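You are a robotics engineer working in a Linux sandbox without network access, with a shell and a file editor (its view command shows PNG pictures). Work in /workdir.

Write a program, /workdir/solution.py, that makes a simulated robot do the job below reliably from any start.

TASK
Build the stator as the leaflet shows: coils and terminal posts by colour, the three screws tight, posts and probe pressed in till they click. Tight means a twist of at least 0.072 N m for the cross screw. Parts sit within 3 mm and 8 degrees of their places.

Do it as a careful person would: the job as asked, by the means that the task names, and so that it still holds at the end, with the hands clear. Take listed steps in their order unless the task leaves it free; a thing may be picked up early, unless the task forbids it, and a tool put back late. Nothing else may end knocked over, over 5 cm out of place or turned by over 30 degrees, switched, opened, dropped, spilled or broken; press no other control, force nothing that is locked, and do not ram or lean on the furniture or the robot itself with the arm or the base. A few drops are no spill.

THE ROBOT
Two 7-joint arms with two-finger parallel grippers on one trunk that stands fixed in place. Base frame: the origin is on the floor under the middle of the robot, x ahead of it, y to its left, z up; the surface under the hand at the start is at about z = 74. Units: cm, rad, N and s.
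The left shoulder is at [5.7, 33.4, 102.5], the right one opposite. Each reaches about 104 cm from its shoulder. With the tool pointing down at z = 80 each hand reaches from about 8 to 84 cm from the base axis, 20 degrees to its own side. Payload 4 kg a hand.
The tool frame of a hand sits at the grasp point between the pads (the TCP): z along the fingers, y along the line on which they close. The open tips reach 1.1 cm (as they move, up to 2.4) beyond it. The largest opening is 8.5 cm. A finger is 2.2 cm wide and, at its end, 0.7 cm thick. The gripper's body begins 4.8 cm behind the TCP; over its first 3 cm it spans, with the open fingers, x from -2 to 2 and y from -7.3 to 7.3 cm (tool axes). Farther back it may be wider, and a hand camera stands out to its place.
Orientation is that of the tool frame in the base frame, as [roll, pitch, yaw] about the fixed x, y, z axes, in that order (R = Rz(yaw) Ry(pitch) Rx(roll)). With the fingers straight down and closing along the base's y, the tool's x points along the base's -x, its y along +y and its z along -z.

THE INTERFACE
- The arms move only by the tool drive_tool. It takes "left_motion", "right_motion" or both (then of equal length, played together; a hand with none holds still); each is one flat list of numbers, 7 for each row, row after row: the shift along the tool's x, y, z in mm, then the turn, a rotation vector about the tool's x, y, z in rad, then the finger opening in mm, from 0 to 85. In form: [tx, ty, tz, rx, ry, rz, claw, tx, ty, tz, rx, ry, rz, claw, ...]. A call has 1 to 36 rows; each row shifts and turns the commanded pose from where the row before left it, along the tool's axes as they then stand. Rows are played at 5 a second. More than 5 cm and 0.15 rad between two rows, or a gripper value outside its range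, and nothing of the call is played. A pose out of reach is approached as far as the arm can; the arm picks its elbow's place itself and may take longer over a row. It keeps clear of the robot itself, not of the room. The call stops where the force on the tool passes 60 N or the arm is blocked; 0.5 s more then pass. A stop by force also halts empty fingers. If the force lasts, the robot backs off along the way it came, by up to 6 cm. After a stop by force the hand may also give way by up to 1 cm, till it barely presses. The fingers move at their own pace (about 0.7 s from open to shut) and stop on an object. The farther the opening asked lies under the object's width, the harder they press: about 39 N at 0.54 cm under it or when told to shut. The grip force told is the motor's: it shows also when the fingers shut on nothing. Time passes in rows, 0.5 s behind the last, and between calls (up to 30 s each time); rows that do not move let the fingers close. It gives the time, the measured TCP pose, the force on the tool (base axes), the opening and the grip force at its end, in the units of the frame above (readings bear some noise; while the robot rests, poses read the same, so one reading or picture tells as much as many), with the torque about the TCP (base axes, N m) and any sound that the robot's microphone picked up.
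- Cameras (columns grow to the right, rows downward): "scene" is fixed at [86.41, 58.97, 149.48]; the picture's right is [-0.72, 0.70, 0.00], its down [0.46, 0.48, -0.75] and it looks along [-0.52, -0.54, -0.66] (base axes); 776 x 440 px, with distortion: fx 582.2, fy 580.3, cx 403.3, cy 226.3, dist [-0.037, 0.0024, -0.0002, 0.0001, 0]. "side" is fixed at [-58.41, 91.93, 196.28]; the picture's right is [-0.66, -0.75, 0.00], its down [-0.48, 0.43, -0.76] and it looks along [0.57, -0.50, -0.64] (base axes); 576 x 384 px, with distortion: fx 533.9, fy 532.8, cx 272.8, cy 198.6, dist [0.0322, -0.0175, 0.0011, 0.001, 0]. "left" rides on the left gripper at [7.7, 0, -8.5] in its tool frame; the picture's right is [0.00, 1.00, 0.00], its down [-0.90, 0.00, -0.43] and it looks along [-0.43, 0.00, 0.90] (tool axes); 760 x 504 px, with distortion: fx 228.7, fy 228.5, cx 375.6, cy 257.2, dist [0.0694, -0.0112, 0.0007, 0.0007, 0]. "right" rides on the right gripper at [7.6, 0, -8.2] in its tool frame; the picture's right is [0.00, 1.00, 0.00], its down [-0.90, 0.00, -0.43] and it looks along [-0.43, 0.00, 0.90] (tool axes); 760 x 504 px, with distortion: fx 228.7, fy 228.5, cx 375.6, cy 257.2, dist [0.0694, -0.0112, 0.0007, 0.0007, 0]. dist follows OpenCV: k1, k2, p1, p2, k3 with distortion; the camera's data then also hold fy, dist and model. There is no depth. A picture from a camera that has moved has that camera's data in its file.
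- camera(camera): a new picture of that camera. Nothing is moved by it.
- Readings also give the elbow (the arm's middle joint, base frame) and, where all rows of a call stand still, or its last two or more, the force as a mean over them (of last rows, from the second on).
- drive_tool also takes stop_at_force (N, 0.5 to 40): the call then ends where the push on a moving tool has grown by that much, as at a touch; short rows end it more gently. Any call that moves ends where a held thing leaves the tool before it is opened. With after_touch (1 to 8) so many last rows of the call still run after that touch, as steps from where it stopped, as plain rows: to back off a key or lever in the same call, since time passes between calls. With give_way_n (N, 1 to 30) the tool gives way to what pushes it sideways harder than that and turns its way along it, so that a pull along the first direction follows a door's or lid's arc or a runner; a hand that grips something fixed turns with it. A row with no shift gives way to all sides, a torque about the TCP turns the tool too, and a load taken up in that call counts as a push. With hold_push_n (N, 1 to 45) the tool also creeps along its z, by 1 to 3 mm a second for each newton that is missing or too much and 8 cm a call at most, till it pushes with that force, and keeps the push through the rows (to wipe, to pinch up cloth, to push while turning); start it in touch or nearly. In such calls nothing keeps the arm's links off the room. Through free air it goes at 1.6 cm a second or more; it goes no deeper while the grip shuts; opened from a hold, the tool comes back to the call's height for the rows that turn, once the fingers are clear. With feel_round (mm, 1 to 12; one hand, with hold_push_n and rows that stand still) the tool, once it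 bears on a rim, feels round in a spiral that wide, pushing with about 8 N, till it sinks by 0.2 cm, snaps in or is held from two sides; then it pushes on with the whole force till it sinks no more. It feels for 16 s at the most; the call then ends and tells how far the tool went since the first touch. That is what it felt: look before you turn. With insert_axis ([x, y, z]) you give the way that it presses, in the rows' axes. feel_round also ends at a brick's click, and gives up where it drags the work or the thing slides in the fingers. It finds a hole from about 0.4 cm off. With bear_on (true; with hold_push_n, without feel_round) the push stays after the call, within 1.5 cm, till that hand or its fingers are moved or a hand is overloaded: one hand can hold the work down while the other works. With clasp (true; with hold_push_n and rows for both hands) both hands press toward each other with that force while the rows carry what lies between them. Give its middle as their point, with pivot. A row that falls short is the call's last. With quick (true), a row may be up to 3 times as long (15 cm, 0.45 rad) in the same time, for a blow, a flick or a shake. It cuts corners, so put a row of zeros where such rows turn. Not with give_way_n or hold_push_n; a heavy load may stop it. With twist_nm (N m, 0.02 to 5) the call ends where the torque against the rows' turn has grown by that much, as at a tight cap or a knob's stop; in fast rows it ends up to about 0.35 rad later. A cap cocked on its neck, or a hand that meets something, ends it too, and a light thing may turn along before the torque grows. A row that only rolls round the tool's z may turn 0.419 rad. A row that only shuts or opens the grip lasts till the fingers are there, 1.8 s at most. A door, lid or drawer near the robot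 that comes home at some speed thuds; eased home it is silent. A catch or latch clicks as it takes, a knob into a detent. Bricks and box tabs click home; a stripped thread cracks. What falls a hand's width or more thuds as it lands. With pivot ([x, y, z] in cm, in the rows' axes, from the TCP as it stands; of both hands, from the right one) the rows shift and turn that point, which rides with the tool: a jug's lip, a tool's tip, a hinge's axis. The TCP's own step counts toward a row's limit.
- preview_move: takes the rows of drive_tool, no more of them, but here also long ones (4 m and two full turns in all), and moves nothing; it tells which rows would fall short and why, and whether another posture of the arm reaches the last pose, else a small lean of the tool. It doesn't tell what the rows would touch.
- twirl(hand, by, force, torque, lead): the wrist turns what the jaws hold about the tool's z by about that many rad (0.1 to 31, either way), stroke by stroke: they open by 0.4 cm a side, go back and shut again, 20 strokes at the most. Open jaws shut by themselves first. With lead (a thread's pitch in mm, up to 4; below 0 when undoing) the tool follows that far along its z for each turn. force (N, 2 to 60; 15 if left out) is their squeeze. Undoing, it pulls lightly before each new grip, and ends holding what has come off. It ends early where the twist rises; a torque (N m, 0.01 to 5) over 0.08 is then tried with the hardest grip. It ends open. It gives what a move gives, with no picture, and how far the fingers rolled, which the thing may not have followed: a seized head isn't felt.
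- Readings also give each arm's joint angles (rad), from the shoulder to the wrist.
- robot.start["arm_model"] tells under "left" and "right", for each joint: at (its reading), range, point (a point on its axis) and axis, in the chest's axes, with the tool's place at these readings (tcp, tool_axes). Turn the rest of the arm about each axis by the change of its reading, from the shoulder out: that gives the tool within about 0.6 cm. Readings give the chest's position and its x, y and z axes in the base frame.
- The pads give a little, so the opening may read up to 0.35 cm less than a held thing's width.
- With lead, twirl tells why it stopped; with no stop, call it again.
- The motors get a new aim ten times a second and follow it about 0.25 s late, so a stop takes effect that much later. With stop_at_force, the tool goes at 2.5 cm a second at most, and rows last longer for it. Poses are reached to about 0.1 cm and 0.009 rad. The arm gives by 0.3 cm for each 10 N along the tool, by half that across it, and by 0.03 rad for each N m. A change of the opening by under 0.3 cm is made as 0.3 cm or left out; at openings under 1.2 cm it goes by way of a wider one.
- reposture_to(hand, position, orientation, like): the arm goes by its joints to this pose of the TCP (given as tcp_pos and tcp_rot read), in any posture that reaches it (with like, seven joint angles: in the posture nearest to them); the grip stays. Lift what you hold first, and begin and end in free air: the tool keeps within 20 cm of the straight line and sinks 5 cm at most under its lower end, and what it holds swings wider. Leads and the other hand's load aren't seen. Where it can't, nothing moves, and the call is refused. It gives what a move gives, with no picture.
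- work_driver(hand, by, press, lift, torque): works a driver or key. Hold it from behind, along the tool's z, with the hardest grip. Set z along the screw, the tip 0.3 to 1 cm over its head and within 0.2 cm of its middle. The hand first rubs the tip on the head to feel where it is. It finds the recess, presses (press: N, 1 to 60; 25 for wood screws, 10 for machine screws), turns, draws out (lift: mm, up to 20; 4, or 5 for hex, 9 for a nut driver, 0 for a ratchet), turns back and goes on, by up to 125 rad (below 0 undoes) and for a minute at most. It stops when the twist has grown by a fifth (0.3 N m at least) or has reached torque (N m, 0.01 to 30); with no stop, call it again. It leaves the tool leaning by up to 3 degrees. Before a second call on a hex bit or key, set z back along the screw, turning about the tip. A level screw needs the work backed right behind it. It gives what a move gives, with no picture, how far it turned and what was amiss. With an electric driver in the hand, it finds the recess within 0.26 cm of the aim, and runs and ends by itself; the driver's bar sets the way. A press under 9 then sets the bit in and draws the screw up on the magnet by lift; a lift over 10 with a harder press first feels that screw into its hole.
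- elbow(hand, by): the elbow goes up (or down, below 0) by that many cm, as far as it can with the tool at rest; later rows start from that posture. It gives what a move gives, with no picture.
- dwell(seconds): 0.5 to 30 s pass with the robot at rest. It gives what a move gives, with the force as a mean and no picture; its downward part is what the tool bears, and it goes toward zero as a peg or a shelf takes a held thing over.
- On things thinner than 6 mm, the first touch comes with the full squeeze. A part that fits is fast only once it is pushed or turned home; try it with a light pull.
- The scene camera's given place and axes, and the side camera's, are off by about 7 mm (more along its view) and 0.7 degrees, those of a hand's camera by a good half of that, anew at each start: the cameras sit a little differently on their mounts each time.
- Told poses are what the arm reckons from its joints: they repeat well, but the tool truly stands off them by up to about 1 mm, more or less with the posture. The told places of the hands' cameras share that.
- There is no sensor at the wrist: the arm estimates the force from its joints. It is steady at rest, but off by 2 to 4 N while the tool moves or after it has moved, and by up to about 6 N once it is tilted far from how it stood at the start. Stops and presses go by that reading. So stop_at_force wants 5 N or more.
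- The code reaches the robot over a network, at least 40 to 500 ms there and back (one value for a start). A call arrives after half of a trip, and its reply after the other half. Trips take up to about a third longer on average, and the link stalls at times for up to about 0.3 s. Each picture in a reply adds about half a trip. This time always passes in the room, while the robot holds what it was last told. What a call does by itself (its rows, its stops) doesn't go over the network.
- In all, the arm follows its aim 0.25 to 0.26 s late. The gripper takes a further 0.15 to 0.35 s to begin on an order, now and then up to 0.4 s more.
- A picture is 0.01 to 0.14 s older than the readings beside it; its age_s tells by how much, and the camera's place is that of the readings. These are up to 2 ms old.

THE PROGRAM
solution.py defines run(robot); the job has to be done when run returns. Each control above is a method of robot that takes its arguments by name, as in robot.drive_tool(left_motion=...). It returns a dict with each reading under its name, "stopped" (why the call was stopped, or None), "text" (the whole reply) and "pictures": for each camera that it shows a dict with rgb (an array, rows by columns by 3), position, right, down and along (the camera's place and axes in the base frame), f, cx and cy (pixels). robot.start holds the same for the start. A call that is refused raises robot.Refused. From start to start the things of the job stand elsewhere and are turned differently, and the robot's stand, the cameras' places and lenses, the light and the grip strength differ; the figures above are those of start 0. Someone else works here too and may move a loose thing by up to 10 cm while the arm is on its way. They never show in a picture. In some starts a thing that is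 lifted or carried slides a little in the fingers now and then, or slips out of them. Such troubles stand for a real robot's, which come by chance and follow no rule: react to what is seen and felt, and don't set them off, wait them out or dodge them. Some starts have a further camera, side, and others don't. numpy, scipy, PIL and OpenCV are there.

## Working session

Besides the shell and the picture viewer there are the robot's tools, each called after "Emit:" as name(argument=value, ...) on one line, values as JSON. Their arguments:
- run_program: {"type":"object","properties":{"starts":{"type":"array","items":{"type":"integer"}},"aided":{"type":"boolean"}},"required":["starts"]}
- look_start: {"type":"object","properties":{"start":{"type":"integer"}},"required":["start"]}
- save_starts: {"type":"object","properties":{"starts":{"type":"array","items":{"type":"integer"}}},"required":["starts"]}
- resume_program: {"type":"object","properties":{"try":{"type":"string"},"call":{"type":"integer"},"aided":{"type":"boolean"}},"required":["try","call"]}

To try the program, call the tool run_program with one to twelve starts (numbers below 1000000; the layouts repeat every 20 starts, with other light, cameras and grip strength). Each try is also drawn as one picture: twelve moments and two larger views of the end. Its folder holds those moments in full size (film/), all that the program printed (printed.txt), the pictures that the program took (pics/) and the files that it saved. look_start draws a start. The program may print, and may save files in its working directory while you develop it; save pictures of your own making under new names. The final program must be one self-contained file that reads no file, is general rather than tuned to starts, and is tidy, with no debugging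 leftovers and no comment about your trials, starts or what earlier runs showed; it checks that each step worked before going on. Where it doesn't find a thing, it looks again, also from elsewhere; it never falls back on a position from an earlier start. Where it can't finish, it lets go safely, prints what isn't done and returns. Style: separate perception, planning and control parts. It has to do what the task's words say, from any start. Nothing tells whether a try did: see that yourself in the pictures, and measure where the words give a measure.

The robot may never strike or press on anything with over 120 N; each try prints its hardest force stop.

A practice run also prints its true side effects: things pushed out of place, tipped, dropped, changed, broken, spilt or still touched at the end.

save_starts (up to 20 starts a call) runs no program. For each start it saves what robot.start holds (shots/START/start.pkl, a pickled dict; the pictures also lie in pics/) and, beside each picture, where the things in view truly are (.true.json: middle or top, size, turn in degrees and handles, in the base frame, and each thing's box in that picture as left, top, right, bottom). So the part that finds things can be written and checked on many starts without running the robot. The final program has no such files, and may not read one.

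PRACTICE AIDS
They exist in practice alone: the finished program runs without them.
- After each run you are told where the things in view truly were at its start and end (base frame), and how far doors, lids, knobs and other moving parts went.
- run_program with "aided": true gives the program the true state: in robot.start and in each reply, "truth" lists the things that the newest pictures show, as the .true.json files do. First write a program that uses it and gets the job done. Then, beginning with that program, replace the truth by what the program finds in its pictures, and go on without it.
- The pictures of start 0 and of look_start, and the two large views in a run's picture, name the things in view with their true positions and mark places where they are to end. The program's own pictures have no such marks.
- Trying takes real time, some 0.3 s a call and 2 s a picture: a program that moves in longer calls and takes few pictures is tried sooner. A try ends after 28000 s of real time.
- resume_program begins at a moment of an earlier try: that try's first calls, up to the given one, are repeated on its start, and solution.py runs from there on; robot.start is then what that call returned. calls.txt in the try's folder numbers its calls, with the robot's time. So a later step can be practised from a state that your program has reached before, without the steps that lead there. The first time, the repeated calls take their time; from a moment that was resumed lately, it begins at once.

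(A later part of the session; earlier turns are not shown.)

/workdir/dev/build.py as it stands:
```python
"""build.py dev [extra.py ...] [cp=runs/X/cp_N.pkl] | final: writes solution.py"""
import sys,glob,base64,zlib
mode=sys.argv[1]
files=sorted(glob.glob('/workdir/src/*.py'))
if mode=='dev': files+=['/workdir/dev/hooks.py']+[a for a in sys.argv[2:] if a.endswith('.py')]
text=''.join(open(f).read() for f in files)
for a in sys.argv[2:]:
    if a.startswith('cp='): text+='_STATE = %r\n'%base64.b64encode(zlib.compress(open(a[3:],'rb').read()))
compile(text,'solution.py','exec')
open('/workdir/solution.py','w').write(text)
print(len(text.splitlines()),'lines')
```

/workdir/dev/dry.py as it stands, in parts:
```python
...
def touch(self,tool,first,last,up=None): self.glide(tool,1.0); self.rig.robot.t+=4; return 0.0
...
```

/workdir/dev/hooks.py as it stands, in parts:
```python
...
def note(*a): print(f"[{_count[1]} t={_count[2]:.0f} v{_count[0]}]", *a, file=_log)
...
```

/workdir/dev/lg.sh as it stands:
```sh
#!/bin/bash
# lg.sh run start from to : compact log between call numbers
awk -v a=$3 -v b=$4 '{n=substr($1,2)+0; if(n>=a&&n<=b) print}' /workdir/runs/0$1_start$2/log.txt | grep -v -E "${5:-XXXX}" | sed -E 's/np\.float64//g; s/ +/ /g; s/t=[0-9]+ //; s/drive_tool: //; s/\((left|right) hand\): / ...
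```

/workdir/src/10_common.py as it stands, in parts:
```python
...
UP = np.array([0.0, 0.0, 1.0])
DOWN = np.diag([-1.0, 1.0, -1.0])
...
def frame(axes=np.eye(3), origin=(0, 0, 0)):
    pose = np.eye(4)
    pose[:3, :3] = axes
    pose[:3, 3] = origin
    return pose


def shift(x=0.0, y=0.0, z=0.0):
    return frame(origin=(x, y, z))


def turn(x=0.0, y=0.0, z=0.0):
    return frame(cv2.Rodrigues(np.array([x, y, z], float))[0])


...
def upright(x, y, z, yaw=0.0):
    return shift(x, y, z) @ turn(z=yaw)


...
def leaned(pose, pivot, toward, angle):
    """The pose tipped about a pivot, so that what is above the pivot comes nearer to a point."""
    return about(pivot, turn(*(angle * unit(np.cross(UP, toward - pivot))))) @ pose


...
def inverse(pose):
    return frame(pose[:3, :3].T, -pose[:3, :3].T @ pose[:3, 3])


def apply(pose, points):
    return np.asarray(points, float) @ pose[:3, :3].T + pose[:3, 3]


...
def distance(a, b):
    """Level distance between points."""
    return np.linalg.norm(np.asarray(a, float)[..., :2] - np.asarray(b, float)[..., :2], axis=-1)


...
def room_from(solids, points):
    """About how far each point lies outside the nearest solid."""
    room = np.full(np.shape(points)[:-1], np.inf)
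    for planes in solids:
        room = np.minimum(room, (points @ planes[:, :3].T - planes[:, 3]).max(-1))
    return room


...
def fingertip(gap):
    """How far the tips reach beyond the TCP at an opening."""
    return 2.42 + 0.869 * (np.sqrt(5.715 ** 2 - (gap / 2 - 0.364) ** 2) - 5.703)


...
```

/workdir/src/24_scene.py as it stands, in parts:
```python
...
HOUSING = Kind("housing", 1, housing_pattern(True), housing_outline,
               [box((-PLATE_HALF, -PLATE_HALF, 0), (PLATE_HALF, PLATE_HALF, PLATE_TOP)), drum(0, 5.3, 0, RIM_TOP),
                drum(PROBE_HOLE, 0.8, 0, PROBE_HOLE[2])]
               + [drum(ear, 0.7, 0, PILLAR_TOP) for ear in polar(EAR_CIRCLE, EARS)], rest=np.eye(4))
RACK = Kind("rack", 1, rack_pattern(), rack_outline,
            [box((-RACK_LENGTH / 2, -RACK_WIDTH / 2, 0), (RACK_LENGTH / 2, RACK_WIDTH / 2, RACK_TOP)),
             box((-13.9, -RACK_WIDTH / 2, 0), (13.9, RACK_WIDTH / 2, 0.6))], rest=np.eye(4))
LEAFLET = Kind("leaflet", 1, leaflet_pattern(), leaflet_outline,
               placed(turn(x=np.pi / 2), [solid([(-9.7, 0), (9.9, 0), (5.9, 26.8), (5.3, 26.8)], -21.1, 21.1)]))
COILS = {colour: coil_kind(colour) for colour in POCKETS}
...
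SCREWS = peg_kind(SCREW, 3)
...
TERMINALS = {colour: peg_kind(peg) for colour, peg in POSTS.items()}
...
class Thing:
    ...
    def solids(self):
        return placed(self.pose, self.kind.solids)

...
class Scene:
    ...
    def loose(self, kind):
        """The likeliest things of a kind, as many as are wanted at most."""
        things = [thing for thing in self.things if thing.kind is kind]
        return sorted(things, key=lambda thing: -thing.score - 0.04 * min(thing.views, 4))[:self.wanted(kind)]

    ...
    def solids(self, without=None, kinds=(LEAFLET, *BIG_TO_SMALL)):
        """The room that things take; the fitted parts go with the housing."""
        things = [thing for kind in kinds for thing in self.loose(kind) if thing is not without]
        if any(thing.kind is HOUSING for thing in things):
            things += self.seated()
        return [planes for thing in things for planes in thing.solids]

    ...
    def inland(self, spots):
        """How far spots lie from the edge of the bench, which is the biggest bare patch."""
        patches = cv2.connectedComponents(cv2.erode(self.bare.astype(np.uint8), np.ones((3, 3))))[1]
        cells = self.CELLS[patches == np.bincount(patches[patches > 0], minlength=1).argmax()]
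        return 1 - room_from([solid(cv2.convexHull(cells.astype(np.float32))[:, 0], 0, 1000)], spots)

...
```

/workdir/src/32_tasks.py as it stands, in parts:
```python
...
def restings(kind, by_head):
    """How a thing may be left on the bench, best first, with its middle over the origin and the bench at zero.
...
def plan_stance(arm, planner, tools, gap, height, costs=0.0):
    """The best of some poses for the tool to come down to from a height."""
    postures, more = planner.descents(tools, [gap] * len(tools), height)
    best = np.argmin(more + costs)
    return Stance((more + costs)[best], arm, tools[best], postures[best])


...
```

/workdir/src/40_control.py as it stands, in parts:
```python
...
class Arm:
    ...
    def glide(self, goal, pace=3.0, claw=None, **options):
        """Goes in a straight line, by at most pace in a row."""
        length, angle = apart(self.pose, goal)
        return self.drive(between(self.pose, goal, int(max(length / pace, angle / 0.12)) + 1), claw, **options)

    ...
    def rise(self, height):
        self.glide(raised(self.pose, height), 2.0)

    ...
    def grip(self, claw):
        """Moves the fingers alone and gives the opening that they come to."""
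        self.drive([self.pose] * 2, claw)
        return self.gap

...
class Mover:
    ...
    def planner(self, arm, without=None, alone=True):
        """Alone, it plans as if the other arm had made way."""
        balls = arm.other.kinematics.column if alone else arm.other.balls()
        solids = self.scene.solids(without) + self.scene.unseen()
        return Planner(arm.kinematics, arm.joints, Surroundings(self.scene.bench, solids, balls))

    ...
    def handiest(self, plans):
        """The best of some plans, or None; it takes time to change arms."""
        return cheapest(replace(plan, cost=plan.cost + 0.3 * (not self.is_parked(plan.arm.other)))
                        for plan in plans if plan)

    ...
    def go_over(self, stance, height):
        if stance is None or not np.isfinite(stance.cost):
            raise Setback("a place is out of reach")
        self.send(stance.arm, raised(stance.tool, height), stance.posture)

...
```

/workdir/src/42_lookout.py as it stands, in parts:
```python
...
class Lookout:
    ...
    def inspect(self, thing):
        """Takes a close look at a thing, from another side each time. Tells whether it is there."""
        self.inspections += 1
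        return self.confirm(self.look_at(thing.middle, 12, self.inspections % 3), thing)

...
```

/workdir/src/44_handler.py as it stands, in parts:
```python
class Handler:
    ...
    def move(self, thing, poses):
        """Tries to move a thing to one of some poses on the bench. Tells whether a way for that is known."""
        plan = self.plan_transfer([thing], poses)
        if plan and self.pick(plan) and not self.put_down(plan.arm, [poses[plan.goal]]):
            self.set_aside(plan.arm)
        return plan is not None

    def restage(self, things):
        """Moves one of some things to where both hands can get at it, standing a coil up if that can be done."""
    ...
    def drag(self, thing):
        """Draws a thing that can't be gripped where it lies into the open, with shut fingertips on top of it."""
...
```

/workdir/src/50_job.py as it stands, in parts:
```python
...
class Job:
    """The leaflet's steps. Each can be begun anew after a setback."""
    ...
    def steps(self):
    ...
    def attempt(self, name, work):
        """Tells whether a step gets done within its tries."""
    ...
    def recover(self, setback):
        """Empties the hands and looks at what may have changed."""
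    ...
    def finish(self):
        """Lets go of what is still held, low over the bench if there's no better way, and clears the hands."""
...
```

```bash
cd /workdir && cat > dev/exp/e18.py <<'E'

def run(robot):
    job = Job(robot); sc, h, lk, mv = job.scene, job.handler, job.lookout, job.mover
    rng = np.random.default_rng(int(abs(robot.start["left_tcp_pos"][0] * 100)))
    job.attempt(*job.steps()[0])
    for kind, ob in ((SCREWS, LEAFLET), (SCREWS, RACK), (SCREWS, HOUSING), (COILS["red"], LEAFLET), (COILS["blue"], RACK), (TERMINALS["red"], LEAFLET)):
        try:
            things = [t for t in sc.loose(kind) if not (kind.peg and t.stands)]
            if not things: continue
            thing, O = things[rng.integers(len(things))], sc.loose(ob)[0]
            if not kind.peg:
                lk.inspect(thing); h.drag(thing)
                if thing not in sc.things or thing.stands: note("NOT TOPPLED"); continue
            w = 2 * kind.peg.radius if kind.peg else 3.6
            walls = {LEAFLET: [upright(-9.65, y, 0) for y in range(-18, 19, 3)],
                     RACK: [upright(x, s * 1.7, 0, -s * np.pi / 2) for x in range(-9, 10, 3) for s in (-1, 1)],
                     HOUSING: [turn(z=a) @ upright(-7.3, y, 0) for a in np.arange(4) * np.pi / 2 for y in (-3, 0, 3)]}[ob]
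            walls = [O.pose @ x for x in walls]
            walls = [x for x in walls if room_from(sc.solids(thing), apply(x, [(-3.5, y, .3) for y in (-2, 0, 2)] + [(-7, 0, .3)])).min() > 2.5 and sc.inland(x[:3, 3]) > 10]
            walls.sort(key=lambda x: min(abs(distance(x[:3, 3], a.kinematics.shoulder) - 55) for a in job.rig.arms))
            wall = walls[0]; wall[2, 3] = sc.bench
            rests = restings(kind, False)[0 if kind.peg else 1:]
            poses = [wall @ shift(x=-2 - w / 2) @ turn(z=s * np.pi / 2 + (0 if abs(r[0, 2]) > .7 else np.pi / 2)) @ r for r in rests for s in (-1, 1)]
            for _ in range(4):
                if thing in sc.things: h.move(thing, poses)
            thing = min(sc.loose(kind), key=lambda t: distance(t.middle, wall[:3, 3]))
            if distance(thing.middle, wall[:3, 3]) > 6: note("NOT MOVED"); continue
            first = apply(wall, (-2 - w - 2.2, 0, 0))
            st = mv.handiest(plan_stance(a, mv.planner(a), [leaned(shift(*first) @ frame(wall[:3, :3]) @ turn(z=s * np.pi / 2) @ frame(DOWN) @ shift(z=-fingertip(0)), first, apply(wall, (-50, 0, 0)), l) for s in (-1, 1) for l in (0, .2)], 0, 6) for a in job.rig.arms)
            mv.go_over(st, 6); arm = st.arm; arm.grip(0); arm.touch(st.tool, .8, -.6)
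            arm.glide(shift(*wall[:3, 0] * (4.2 - .72 + .05) + .1 * UP) @ arm.pose, .25, stop_at_force=6)
            arm.glide(shift(*wall[:3, 0] * -1 + .5 * UP) @ arm.pose, .5); arm.rise(8)
            lk.inspect(thing)
            note("AT WALL", kind.name, ob.name, apply(inverse(wall), thing.middle), thing.pose[:3, 2] @ wall[:3, :3], thing in sc.things)
            for n in range(8):
                if thing not in sc.things: break
                try: h.restage([thing])
                except Setback as e: note("SETBACK", e); job.recover(e)
            note("RESULT", n, [t.middle for t in sc.loose(kind)])
        except Setback as e:
            note("SETBACK", e); job.recover(e)
        except IndexError: note("no wall")
    job.finish()
E
python dev/build.py dev dev/exp/e18.py
```

```text
2952 lines
```

Emit:
run_program(starts=[4,11,14,9], aided=true)

```text
start 4: the program ran to its end; ended at 488 s after 195 calls; force stops 0; side effects: none; picture: runs/040_start4/film.png
truly, at the start (base frame, cm): stator housing middle [34.0, 9.2, 77.3], turned 179.0 degrees; red stator coil middle [38.6, 28.3, 77.1], turned 100.0 degrees; yellow stator coil middle [52.5, 20.2, 77.1], turned 53.0 degrees; blue stator coil middle [34.3, 35.7, 77.1], turned 140.0 degrees; red stator coil middle [49.4, 34.7, 77.1], turned -53.0 degrees; yellow stator coil middle [50.7, 12.4, 77.1], turned -73.0 degrees; blue stator coil middle [27.9, 23.2, 77.1], turned 156.0 degrees; connection ring middle [31.3, -20.8, 74.9], turned 10.0 degrees; cross screw middle [45.9, 0.3, 74.3], turned 18.0 degrees; cross screw middle [48.8, 1.4, 74.3], turned -111.0 degrees; cross screw middle [53.1, -23.3, 74.3], turned -134.0 degrees; red terminal post middle [59.8, -24.3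, 74.7], turned -73.0 degrees; yellow terminal post middle [41.5, -22.1, 74.7], turned -96.0 degrees; blue terminal post middle [59.2, -19.2, 74.7], turned -87.0 degrees; temperature probe middle [61.2, -34.0, 74.7], turned -58.0 degrees; leaflet middle [72.7, 8.6, 87.3], turned -96.0 degrees
truly, at the end (base frame, cm): stator housing middle [34.0, 9.2, 77.3], turned 179.0 degrees; red stator coil middle [38.6, 28.3, 77.1], turned 100.0 degrees; yellow stator coil middle [52.5, 20.2, 77.1], turned 53.0 degrees; blue stator coil middle [34.3, 35.7, 77.1], turned 140.0 degrees; red stator coil middle [49.4, 34.7, 77.1], turned -53.0 degrees; yellow stator coil middle [50.7, 12.4, 77.1], turned -73.0 degrees; blue stator coil middle [27.7, 23.1, 77.1], turned 158.0 degrees; connection ring middle [31.3, -20.8, 74.9], turned 10.0 degrees; cross screw middle [45.9, 0.3, 74.3], turned 18.0 degrees; cross screw middle [45.5, -14.8, 74.3], turned 168.0 degrees; cross screw middle [53.1, -23.3, 74.3], turned -134.0 degrees; red terminal post middle [54.1, 1.0, 74.7], turned 30.0 degrees; yellow terminal post middle [41.5, -22.1, 74.7], turned -96.0 degrees; blue terminal post middle [59.2, -19.2, 74.7], turned -87.0 degrees; temperature probe middle [61.2, -34.0, 74.7], turned -58.0 degrees; cross screwdriver middle [32.7, -31.9, 75.5], turned -2.0 degrees

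start 11: the program ran to its end; ended at 522 s after 209 calls; force stops 0; side effects: none; picture: runs/040_start11/film.png
truly, at the start (base frame, cm): stator housing middle [37.1, -8.2, 77.3], turned 13.0 degrees; red stator coil middle [28.7, 8.0, 77.1], turned -60.0 degrees; yellow stator coil middle [47.1, 17.6, 77.1], turned -27.0 degrees; blue stator coil middle [30.9, 27.7, 77.1], turned -159.0 degrees; red stator coil middle [53.4, 24.1, 77.1], turned -99.0 degrees; yellow stator coil middle [46.4, 7.5, 77.1], turned -33.0 degrees; blue stator coil middle [39.9, 5.3, 77.1], turned 149.0 degrees; connection ring middle [36.2, -29.6, 74.9], turned 28.0 degrees; cross screw middle [58.2, -25.9, 74.3], turned -94.0 degrees; cross screw middle [53.0, -25.8, 75.4], turned -90.0 degrees; cross screw middle [47.2, -38.7, 74.3], turned 39.0 degrees; red terminal post middle [64.6, -34.0, 74.7], turned 84.0 degrees; yellow terminal post middle [59.1, -40.4, 74.7], turned 24.0 degrees; blue terminal post middle [58.7, -35.9, 74.7], turned 34.0 degrees; temperature probe middle [54.1, -51.9, 74.7], turned -98.0 degrees; cross screwdriver middle [38.8, -45.2, 75.5], turned 9.0 degrees
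truly, at the end (base frame, cm): stator housing middle [37.1, -8.2, 77.3], turned 13.0 degrees; red stator coil middle [28.7, 8.0, 77.1], turned -60.0 degrees; yellow stator coil middle [47.1, 17.6, 77.1], turned -27.0 degrees; blue stator coil middle [30.9, 27.7, 77.1], turned -159.0 degrees; red stator coil middle [53.4, 24.1, 77.1], turned -99.0 degrees; yellow stator coil middle [46.4, 7.5, 77.1], turned -33.0 degrees; blue stator coil middle [39.9, 5.3, 77.1], turned 149.0 degrees; connection ring middle [36.2, -29.6, 74.9], turned 28.0 degrees; cross screw middle [58.2, -25.9, 74.3], turned -94.0 degrees; cross screw middle [53.0, -25.8, 75.4], turned -90.0 degrees; cross screw middle [52.0, -0.9, 74.3], turned -63.0 degrees; red terminal post middle [38.1, 13.2, 74.7], turned 90.0 degrees; yellow terminal post middle [59.1, -40.4, 74.7], turned 24.0 degrees; blue terminal post middle [58.7, -35.9, 74.7], turned 34.0 degrees; temperature probe middle [54.1, -51.9, 74.7], turned -98.0 degrees; cross screwdriver middle [38.8, -45.2, 75.5], turned 9.0 degrees

start 14: the program ran to its end; ended at 545 s after 241 calls; force stops 0; side effects: none; picture: runs/040_start14/film.png
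truly, at the start (base frame, cm): stator housing middle [35.4, -6.1, 77.3], turned 130.0 degrees; red stator coil middle [29.6, 13.4, 77.1], turned 106.0 degrees; yellow stator coil middle [46.0, 10.5, 77.1], turned 180.0 degrees; blue stator coil middle [40.7, 23.2, 77.1], turned -158.0 degrees; red stator coil middle [48.7, 26.7, 77.1], turned 177.0 degrees; yellow stator coil middle [37.3, 9.0, 77.1], turned 89.0 degrees; blue stator coil middle [34.2, 20.8, 77.1], turned -54.0 degrees; connection ring middle [29.8, -28.0, 74.9], turned -42.0 degrees; cross screw middle [50.9, -6.5, 74.4], turned 14.0 degrees; cross screw middle [55.8, -6.7, 74.3], turned 124.0 degrees; cross screw middle [41.7, -32.0, 74.3], turned -98.0 degrees; red terminal post middle [61.4, -22.3, 74.7], turned 168.0 degrees; yellow terminal post middle [54.0, -37.8, 74.7], turned -179.0 degrees; blue terminal post middle [68.1, -20.0, 74.7], turned -13.0 degrees; temperature probe middle [62.6, -44.1, 74.7], turned -72.0 degrees; leaflet middle [71.5, 5.2, 87.3], turned -89.0 degrees
truly, at the end (base frame, cm): stator housing middle [35.4, -6.1, 77.3], turned 130.0 degrees; red stator coil middle [29.6, 13.4, 77.1], turned 106.0 degrees; yellow stator coil middle [46.0, 10.5, 77.1], turned 180.0 degrees; blue stator coil middle [40.7, 23.2, 77.1], turned -158.0 degrees; red stator coil middle [52.1, 1.2, 75.4], turned -94.0 degrees; yellow stator coil middle [37.3, 9.0, 77.1], turned 89.0 degrees; blue stator coil middle [34.2, 20.9, 77.1], turned -54.0 degrees; connection ring middle [29.8, -28.0, 74.9], turned -42.0 degrees; cross screw middle [50.9, -6.5, 74.4], turned 14.0 degrees; cross screw middle [42.6, -10.6, 74.3], turned -38.0 degrees; cross screw middle [62.8, 23.0, 74.3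], turned 9.0 degrees; red terminal post middle [29.9, 6.9, 74.7], turned 29.0 degrees; yellow terminal post middle [54.0, -37.8, 74.7], turned -179.0 degrees; blue terminal post middle [68.1, -20.0, 74.7], turned -13.0 degrees; temperature probe middle [62.6, -44.1, 74.7], turned -72.0 degrees; cross screwdriver middle [31.3, -44.9, 75.5], turned 3.0 degrees

start 9: the program ran to its end; ended at 357 s after 137 calls; force stops 0; side effects: none; picture: runs/040_start9/film.png
truly, at the start (base frame, cm): stator housing middle [41.6, 5.4, 77.3], turned -152.0 degrees; red stator coil middle [28.9, 19.9, 77.1], turned -28.0 degrees; yellow stator coil middle [49.6, 26.5, 77.1], turned 104.0 degrees; blue stator coil middle [38.9, 37.9, 77.1], turned 179.0 degrees; red stator coil middle [57.5, 28.5, 77.1], turned -81.0 degrees; yellow stator coil middle [47.1, 19.3, 77.1], turned -147.0 degrees; blue stator coil middle [35.7, 31.0, 77.1], turned -33.0 degrees; connection ring middle [33.8, -13.1, 74.9], turned -83.0 degrees; cross screw middle [67.4, -10.3, 74.3], turned 26.0 degrees; cross screw middle [59.6, -6.6, 74.3], turned -75.0 degrees; cross screw middle [56.4, -18.2, 74.3], turned 37.0 degrees; red terminal post middle [66.5, -32.5, 74.7], turned 23.0 degrees; yellow terminal post middle [66.4, -14.6, 74.7], turned -123.0 degrees; blue terminal post middle [73.1, -10.8, 74.7], turned 127.0 degrees; temperature probe middle [39.8, -38.4, 74.7], turned -129.0 degrees; leaflet middle [72.4, 15.8, 87.3], turned -91.0 degrees
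truly, at the end (base frame, cm): stator housing middle [41.6, 5.4, 77.3], turned -152.0 degrees; red stator coil middle [28.9, 19.9, 77.1], turned -28.0 degrees; yellow stator coil middle [49.6, 26.5, 77.1], turned 104.0 degrees; blue stator coil middle [39.0, 36.4, 77.1], turned -154.0 degrees; red stator coil middle [46.1, -13.5, 75.4], turned 29.0 degrees; yellow stator coil middle [47.1, 19.3, 77.1], turned -147.0 degrees; blue stator coil middle [35.7, 31.0, 77.1], turned -33.0 degrees; connection ring middle [33.8, -13.1, 74.9], turned -83.0 degrees; cross screw middle [67.4, -10.3, 74.3], turned 26.0 degrees; cross screw middle [59.6, -6.6, 74.3], turned -75.0 degrees; cross screw middle [56.4, -18.2, 74.3], turned 37.0 degrees; red terminal post middle [66.5, -32.5, 74.7], turned 23.0 degrees; yellow terminal post middle [66.4, -14.6, 74.7], turned -123.0 degrees; blue terminal post middle [73.1, -10.8, 74.7], turned 127.0 degrees; temperature probe middle [39.8, -38.4, 74.7], turned -129.0 degrees; cross screwdriver middle [35.9, -28.6, 75.5], turned -21.0 degrees
```

```bash
cd /workdir; for s in 4 11 14 9; do echo "== $s"; W=150 dev/lg.sh 40 $s 0 300 "calibrated|stopped in row" | sed -E 's/\(array//g' ; done
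```

```text
== 4
[40 v15] pick screw left [48.9 1.26 74.3 ] 0.86 [0.32 0.02 0.86 0. ] 0
[46 v15] gripped True -0.03 0.88 [3.4 0.9 0.8]
[52 v15] put down -0.02 [62.73 27.74 74.28]
[65 v16] AT WALL screw leaflet [-0.67 -0.43 0.34] [-0.52 -0.84 0.16] True
[68 v17] pick screw left [64.52 27.16 74.3 ] 0.79 [0.2 0.08 2.06 3.5 ] 0
[76 v17] gripped True -0.02 2.04 [2.7 0.6 0.8]
[83 v17] put down 0.06 [52.09 0.96 74.36]
[86 v17] RESULT 1 [array([52. , 1. , 74.3]), array([45.98, 0.31, 74.33]), array([ 53.23, -23.6 , 74.33])]
[89 v18] pick screw left [52.31 0.9 74.3 ] 0.83 [3.04 2.82 0.86 0. ] 0
[92 v19] pick screw left [52.13 0.91 74.3 ] 0.82 [0.16 0.03 0.86 0. ] 1
[97 v19] gripped True -0.03 0.92 [1.5 2. 0.9]
[104 v19] put down -0.02 [ 43.78 -14.15 74.28]
[116 v20] AT WALL screw rack [-0.67 -0.76 0.33] [-0.34 -0.93 0.16] True
[119 v21] pick screw left [ 45.53 -15.02 74.3 ] 0.71 [1.18 3.06 2.06 2.8 ] 0
[122 v22] NOT THERE screw [ 45.53 -15.02 74.3 ]
[122 v22] RESULT 2 [array([45.98, 0.31, 74.33]), array([ 53.23, -23.6 , 74.33]), array([ 47.98, -19.5 , 75.4 ])]
[122 v22] NOT MOVED
[130 v23] dragged red coil [38.6 28.19 76.98] 0.69 [-2.3 -1.93 0. ] [-2.33 -1.89 0.62] [2.4 1.4 0.6]
[133 v24] NOT TOPPLED
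[144 v25] dragged blue coil [27.87 23.06 76.97] 0.09 [1.93 2.3 0. ] [ 1.85 2.24 -0.06] [ 0.1 -1.3 0.2]
[147 v26] NOT TOPPLED
[153 v27] pick red post left [ 59.82 -24.42 74.65] 0.79 [0.07 0. 1.4 1.2 ] 0
[158 v27] gripped True -0.04 1.4 [1.5 1.4 0.6]
[164 v27] put down -0.07 [62.75 27.94 74.6 ]
[177 v28] AT WALL red post leaflet [-0.23 0.05 0.69] [ 0.01 -1. 0. ] True
[180 v29] pick red post left [65.21 27.68 74.66] 0.85 [0.04 0.01 3.4 1.6 ] 0
[186 v29] gripped True -0.01 3.4 [ 0.6 -0.1 3.2]
[191 v29] put down 0.1 [53.99 0.96 74.77]
[194 v29] RESULT 1 [array([54. , 1. , 74.67])]
== 11
[41 v15] pick screw right [ 47.19 -38.68 74.41] 0.74 [0.38 0.02 0.86 0. ] 0
[48 v15] gripped True -0.16 0.9 [ 0.1 -0.6 0.5]
[53 v15] put down -0.15 [ 60.28 -16.34 74.26]
[67 v16] AT WALL screw leaflet [-0.4 0.2 0.33] [-0.02 0.99 0.16] True
[70 v17] pick screw right [ 62.12 -16.11 74.41] 0.76 [0.17 0.12 2. 2.9 ] 0
[76 v17] gripped True -0.15 2.07 [ 0.2 0.1 -0.5]
[82 v17] put down -0.11 [52.02 -0.92 74.3 ]
[85 v17] RESULT 1 [array([52. , -1. , 74.41]), array([ 58.47, -26.25, 74.34]), array([ 53.11, -25.97, 75.4 ])]
[88 v18] pick screw right [52.4 -0.86 74.41] 0.79 [0.6 3.03 0.86 0. ] 0
[91 v19] pick screw right [52.45 -0.81 74.41] 0.75 [0.07 0.06 0.86 0. ] 1
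[96 v19] gripped True -0.17 0.9 [1.1 0.3 1.5]
[103 v19] put down -0.17 [ 48.94 -23.86 74.24]
[115 v20] AT WALL screw rack [-0.63 0.21 0.33] [0.26 0.95 0.16] True
[118 v21] pick screw right [ 50.64 -23.72 74.4 ] 0.8 [0.28 0.18 2. 2.9 ] 0
[126 v21] gripped True -0.13 2.03 [0.2 0.3 0.5]
[131 v21] put down -0.09 [52.04 -0.93 74.31]
[134 v21] RESULT 1 [array([52. , -1. , 74.41]), array([ 58.47, -26.25, 74.34]), array([ 53.11, -25.97, 75.4 ])]
[134 v21] NOT MOVED
[143 v22] dragged red coil [28.7 7.98 77.06] 0.02 [3. 0. 0.] [ 3.02 -0.07 -0.11] [-2. 2.2 0.4]
[146 v23] NOT TOPPLED
[155 v24] dragged blue coil [30.85 27.67 77.06] 0.56 [ 2.95 -0.52 0. ] [ 2.94 -0.41 0.46] [-0.6 1.5 0. ]
[158 v25] NOT TOPPLED
[162 v26] pick red post right [ 64.59 -34.1 74.76] 0.86 [0.28 0.02 0.5 0. ] 0
[169 v26] gripped True -0.14 0.47 [0.8 1.5 1.1]
[175 v26] put down -0.17 [ 60.09 -13.75 74.62]
[189 v27] AT WALL red post leaflet [-0.13 -0.24 0.69] [ 0.01 -1. 0. ] True
[192 v28] pick red post right [ 62.66 -13.87 74.77] 0.85 [0.04 0.01 3.4 1.6 ] 0
[199 v28] gripped True -0.13 3.39 [0.7 3.7 3.2]
[205 v28] put down 0.02 [38.08 13.1 74.79]
[208 v28] RESULT 1 [array([38. , 13. , 74.77])]
== 14
[39 v15] pick screw left [ 41.77 -32.03 74.36] 0.91 [0.31 0.08 0.86 0.91] 0
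[46 v15] gripped True -0.14 0.92 [ 0.9 -1.7 -0.2]
[53 v15] put down -0.14 [58.92 23.17 74.22]
[66 v16] AT WALL screw leaflet [-2.43 0. 0.34] [0. 0.99 0.16] False
[66 v16] RESULT 0 [array([50.72, -6.52, 74.33]), array([55.84, -6.81, 74.33])]
[70 v17] pick screw right [55.76 -6.69 74.36] 0.94 [0.13 0.03 0.86 0. ] 0
[76 v17] gripped False -0.1 0.0 [ 0.7 -1.5 1.1]
[79 v17] SETBACK the screw couldn't be gripped
[85 v19] pick screw right [47.11 -9.56 74.36] 0.94 [3.92 2.91 0.86 0. ] 0
[88 v20] pick screw right [47.15 -9.58 74.36] 0.95 [0.04 0.01 0.86 0. ] 1
[93 v20] gripped True -0.09 0.88 [ 1.4 -1.1 1.9]
[100 v20] put down -0.08 [ 43.96 -11.7 74.28]
[114 v21] AT WALL screw housing [-0.68 0.27 0.33] [-0.11 0.98 0.16] True
[117 v22] pick screw right [ 42.36 -10.51 74.36] 0.71 [2.77 3.11 2. 2.9 ] 0
[120 v23] NOT THERE screw [ 42.36 -10.51 74.36]
[120 v23] RESULT 2 [array([55.76, -6.69, 74.36]), array([50.83, -6.5 , 74.36])]
[128 v24] dragged red coil [48.72 26.65 77.03] 0.02 [-2.6 1.5 0. ] [-2.63 1.53 -0.06] [ 0.8 1.2 -2. ]
[134 v26] pick red coil left [44.82 27.04 75.33] 1.04 [0.06 0.02 3.45 0.21] 0
[139 v26] gripped True -0.09 3.92 [-0.1 1.3 3.9]
[145 v26] put down 0.1 [57.62 23.89 75.4 ]
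[159 v27] AT WALL red coil leaflet [-0.97 -0.03 1.24] [ 0.02 -1. -0.01] True
[162 v28] pick red coil left [60.38 23.89 75.42] 1.01 [0.17 0.02 6.05 1.6 ] 0
[167 v28] gripped True -0.15 6.48 [-0.6 -2. 7.3]
[174 v28] put down 0.49 [52.03 0.97 75.79]
[177 v28] RESULT 1 [array([52. , 1. , 75.3]), array([29.49, 13.37, 77. ])]
[184 v29] dragged blue coil [34.27 20.78 77.03] 0.06 [-2.3 1.93 0. ] [-2.27 1.93 -0.07] [ 1.4 -1.4 -0.9]
[187 v30] NOT TOPPLED
[190 v31] pick red post left [ 61.45 -22.26 74.72] 0.83 [2.17 3.12 1.4 1.27] 0
[193 v32] pick red post left [ 61.47 -22.26 74.72] 0.87 [0.01 0.01 1.4 1.28] 1
[199 v32] gripped True -0.15 1.36 [ 0.6 -0.1 -0.5]
[207 v32] put down -0.16 [58.72 23.84 74.57]
[219 v33] AT WALL red post leaflet [-0.05 -0.19 0.69] [ 0. -1. 0.] True
[222 v34] pick red post left [61.39 23.74 74.72] 0.91 [0.05 0. 3.4 2.3 ] 0
[230 v34] gripped True -0.09 3.4 [ 0.3 -0.6 3.2]
[237 v34] put down 0.06 [30.01 7.03 74.79]
[240 v34] RESULT 1 [array([30. , 7. , 74.72])]
== 9
[36 v14] NOT MOVED
[40 v15] pick screw right [ 56.29 -18.29 74.26] 0.84 [0.17 0.02 0.86 0. ] 0
[46 v15] gripped False 0.6 1.65 [ 0.9 -0.5 0.2]
[49 v15] SETBACK the screw couldn't be gripped
[52 v16] NOT MOVED
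[60 v17] dragged red coil [57.54 28.63 76.93] 0.14 [-0.52 -2.95 0. ] [-0.58 -3.01 0.05] [-0.3 -0.2 0.7]
[66 v19] pick red coil left [58.25 26. 75.18] 1.02 [0.29 0.13 3.45 0. ] 0
[69 v20] pick red coil left [58.35 26.02 75.2 ] 0.93 [0.15 0.06 3.45 0. ] 1
[76 v20] gripped True 0.23 4.05 [-0.8 0.5 5.4]
[82 v20] put down 0.79 [59.23 31.39 75.99]
[95 v21] AT WALL red coil leaflet [-1.11 0.16 1.24] [-0.02 -1. 0. ] True
[98 v22] pick red coil left [61.82 31.5 75.25] 0.79 [0.14 0.05 5.7 1. ] 0
[104 v22] gripped True 0.09 6.21 [-2.6 4.8 7.4]
[108 v22] put down 1.79 [46.09 -9.05 76.99]
[109 v22] SETBACK something is in the way of the red coil
[112 v22] put down 1.79 [ 46.14 -11.08 76.99]
[113 v22] SETBACK in recovery something is in the way of the red coil
[116 v22] put down 1.79 [ 46.09 -13.02 76.99]
[117 v22] SETBACK in recovery something is in the way of the red coil
[124 v23] searched red coil [ 40. -14. 73.93] [([29. , 19.75, 77. ]), (0.98)), ([ 46.21, -13.31, 75.19]), (0.88))]
[126 v24] RESULT 1 [array([29. , 19.75, 77. ]), array([ 46.21, -13.31, 75.19])]
[133 v25] dragged blue coil [38.96 38. 76.92] 0.75 [-1.03 2.82 0. ] [-0.97 2.88 0.97] [-2.6 0.7 10. ]
[136 v26] NOT TOPPLED
[136 v26] NOT MOVED
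```

```bash
cd /workdir && wc -l src/*.py && ls runs | tail -20 && ls dev dev/exp
```

```text
   262 src/10_common.py
   351 src/20_views.py
   302 src/22_shapes.py
   443 src/24_scene.py
   244 src/30_planning.py
   266 src/32_tasks.py
   223 src/40_control.py
   130 src/42_lookout.py
   263 src/44_handler.py
   347 src/50_job.py
  2831 total
037_start8
038_start20
038_start21
038_start22
038_start23
038_start24
038_start25
038_start26
038_start27
038_start28
038_start29
038_start30
038_start31
039_start10
039_start3
039_start4
040_start11
040_start14
040_start4
040_start9
dev:
base0.py
build.py
cam0.py
dry.py
e1.py
e2.py
e3.py
e4.py
e5.py
ed.py
exp
fake.py
hooks.py
lg.sh
lib.py
meas.py
meas2.py
mont.py
summ.py
t1.py
t10.py
t11.py
t12.py
t13.py
t14.py
t15.py
t16.py
t17.py
t18.py
t19.py
t2.py
t20.py
t21.py
t22.py
t23.py
t24.py
t25.py
t26.py
t27.py
t28.py
t29.py
t3.py
t30.py
t31.py
t32.py
t4.py
t40.py
t41.py
t42.py
t43.py
t44.py
t45.py
t46.py
t47.py
t48.py
t49.py
t5.py
t50.py
t51.py
t6.py
t7.py
t8.py
t9.py

dev/exp:
base.py
e1.py
e10.py
e11.py
e12.py
e13.py
e14.py
e15.py
e17.py
e18.py
e2.py
e3.py
e4.py
e5.py
e6.py
e7.py
e8.py
e9.py
```

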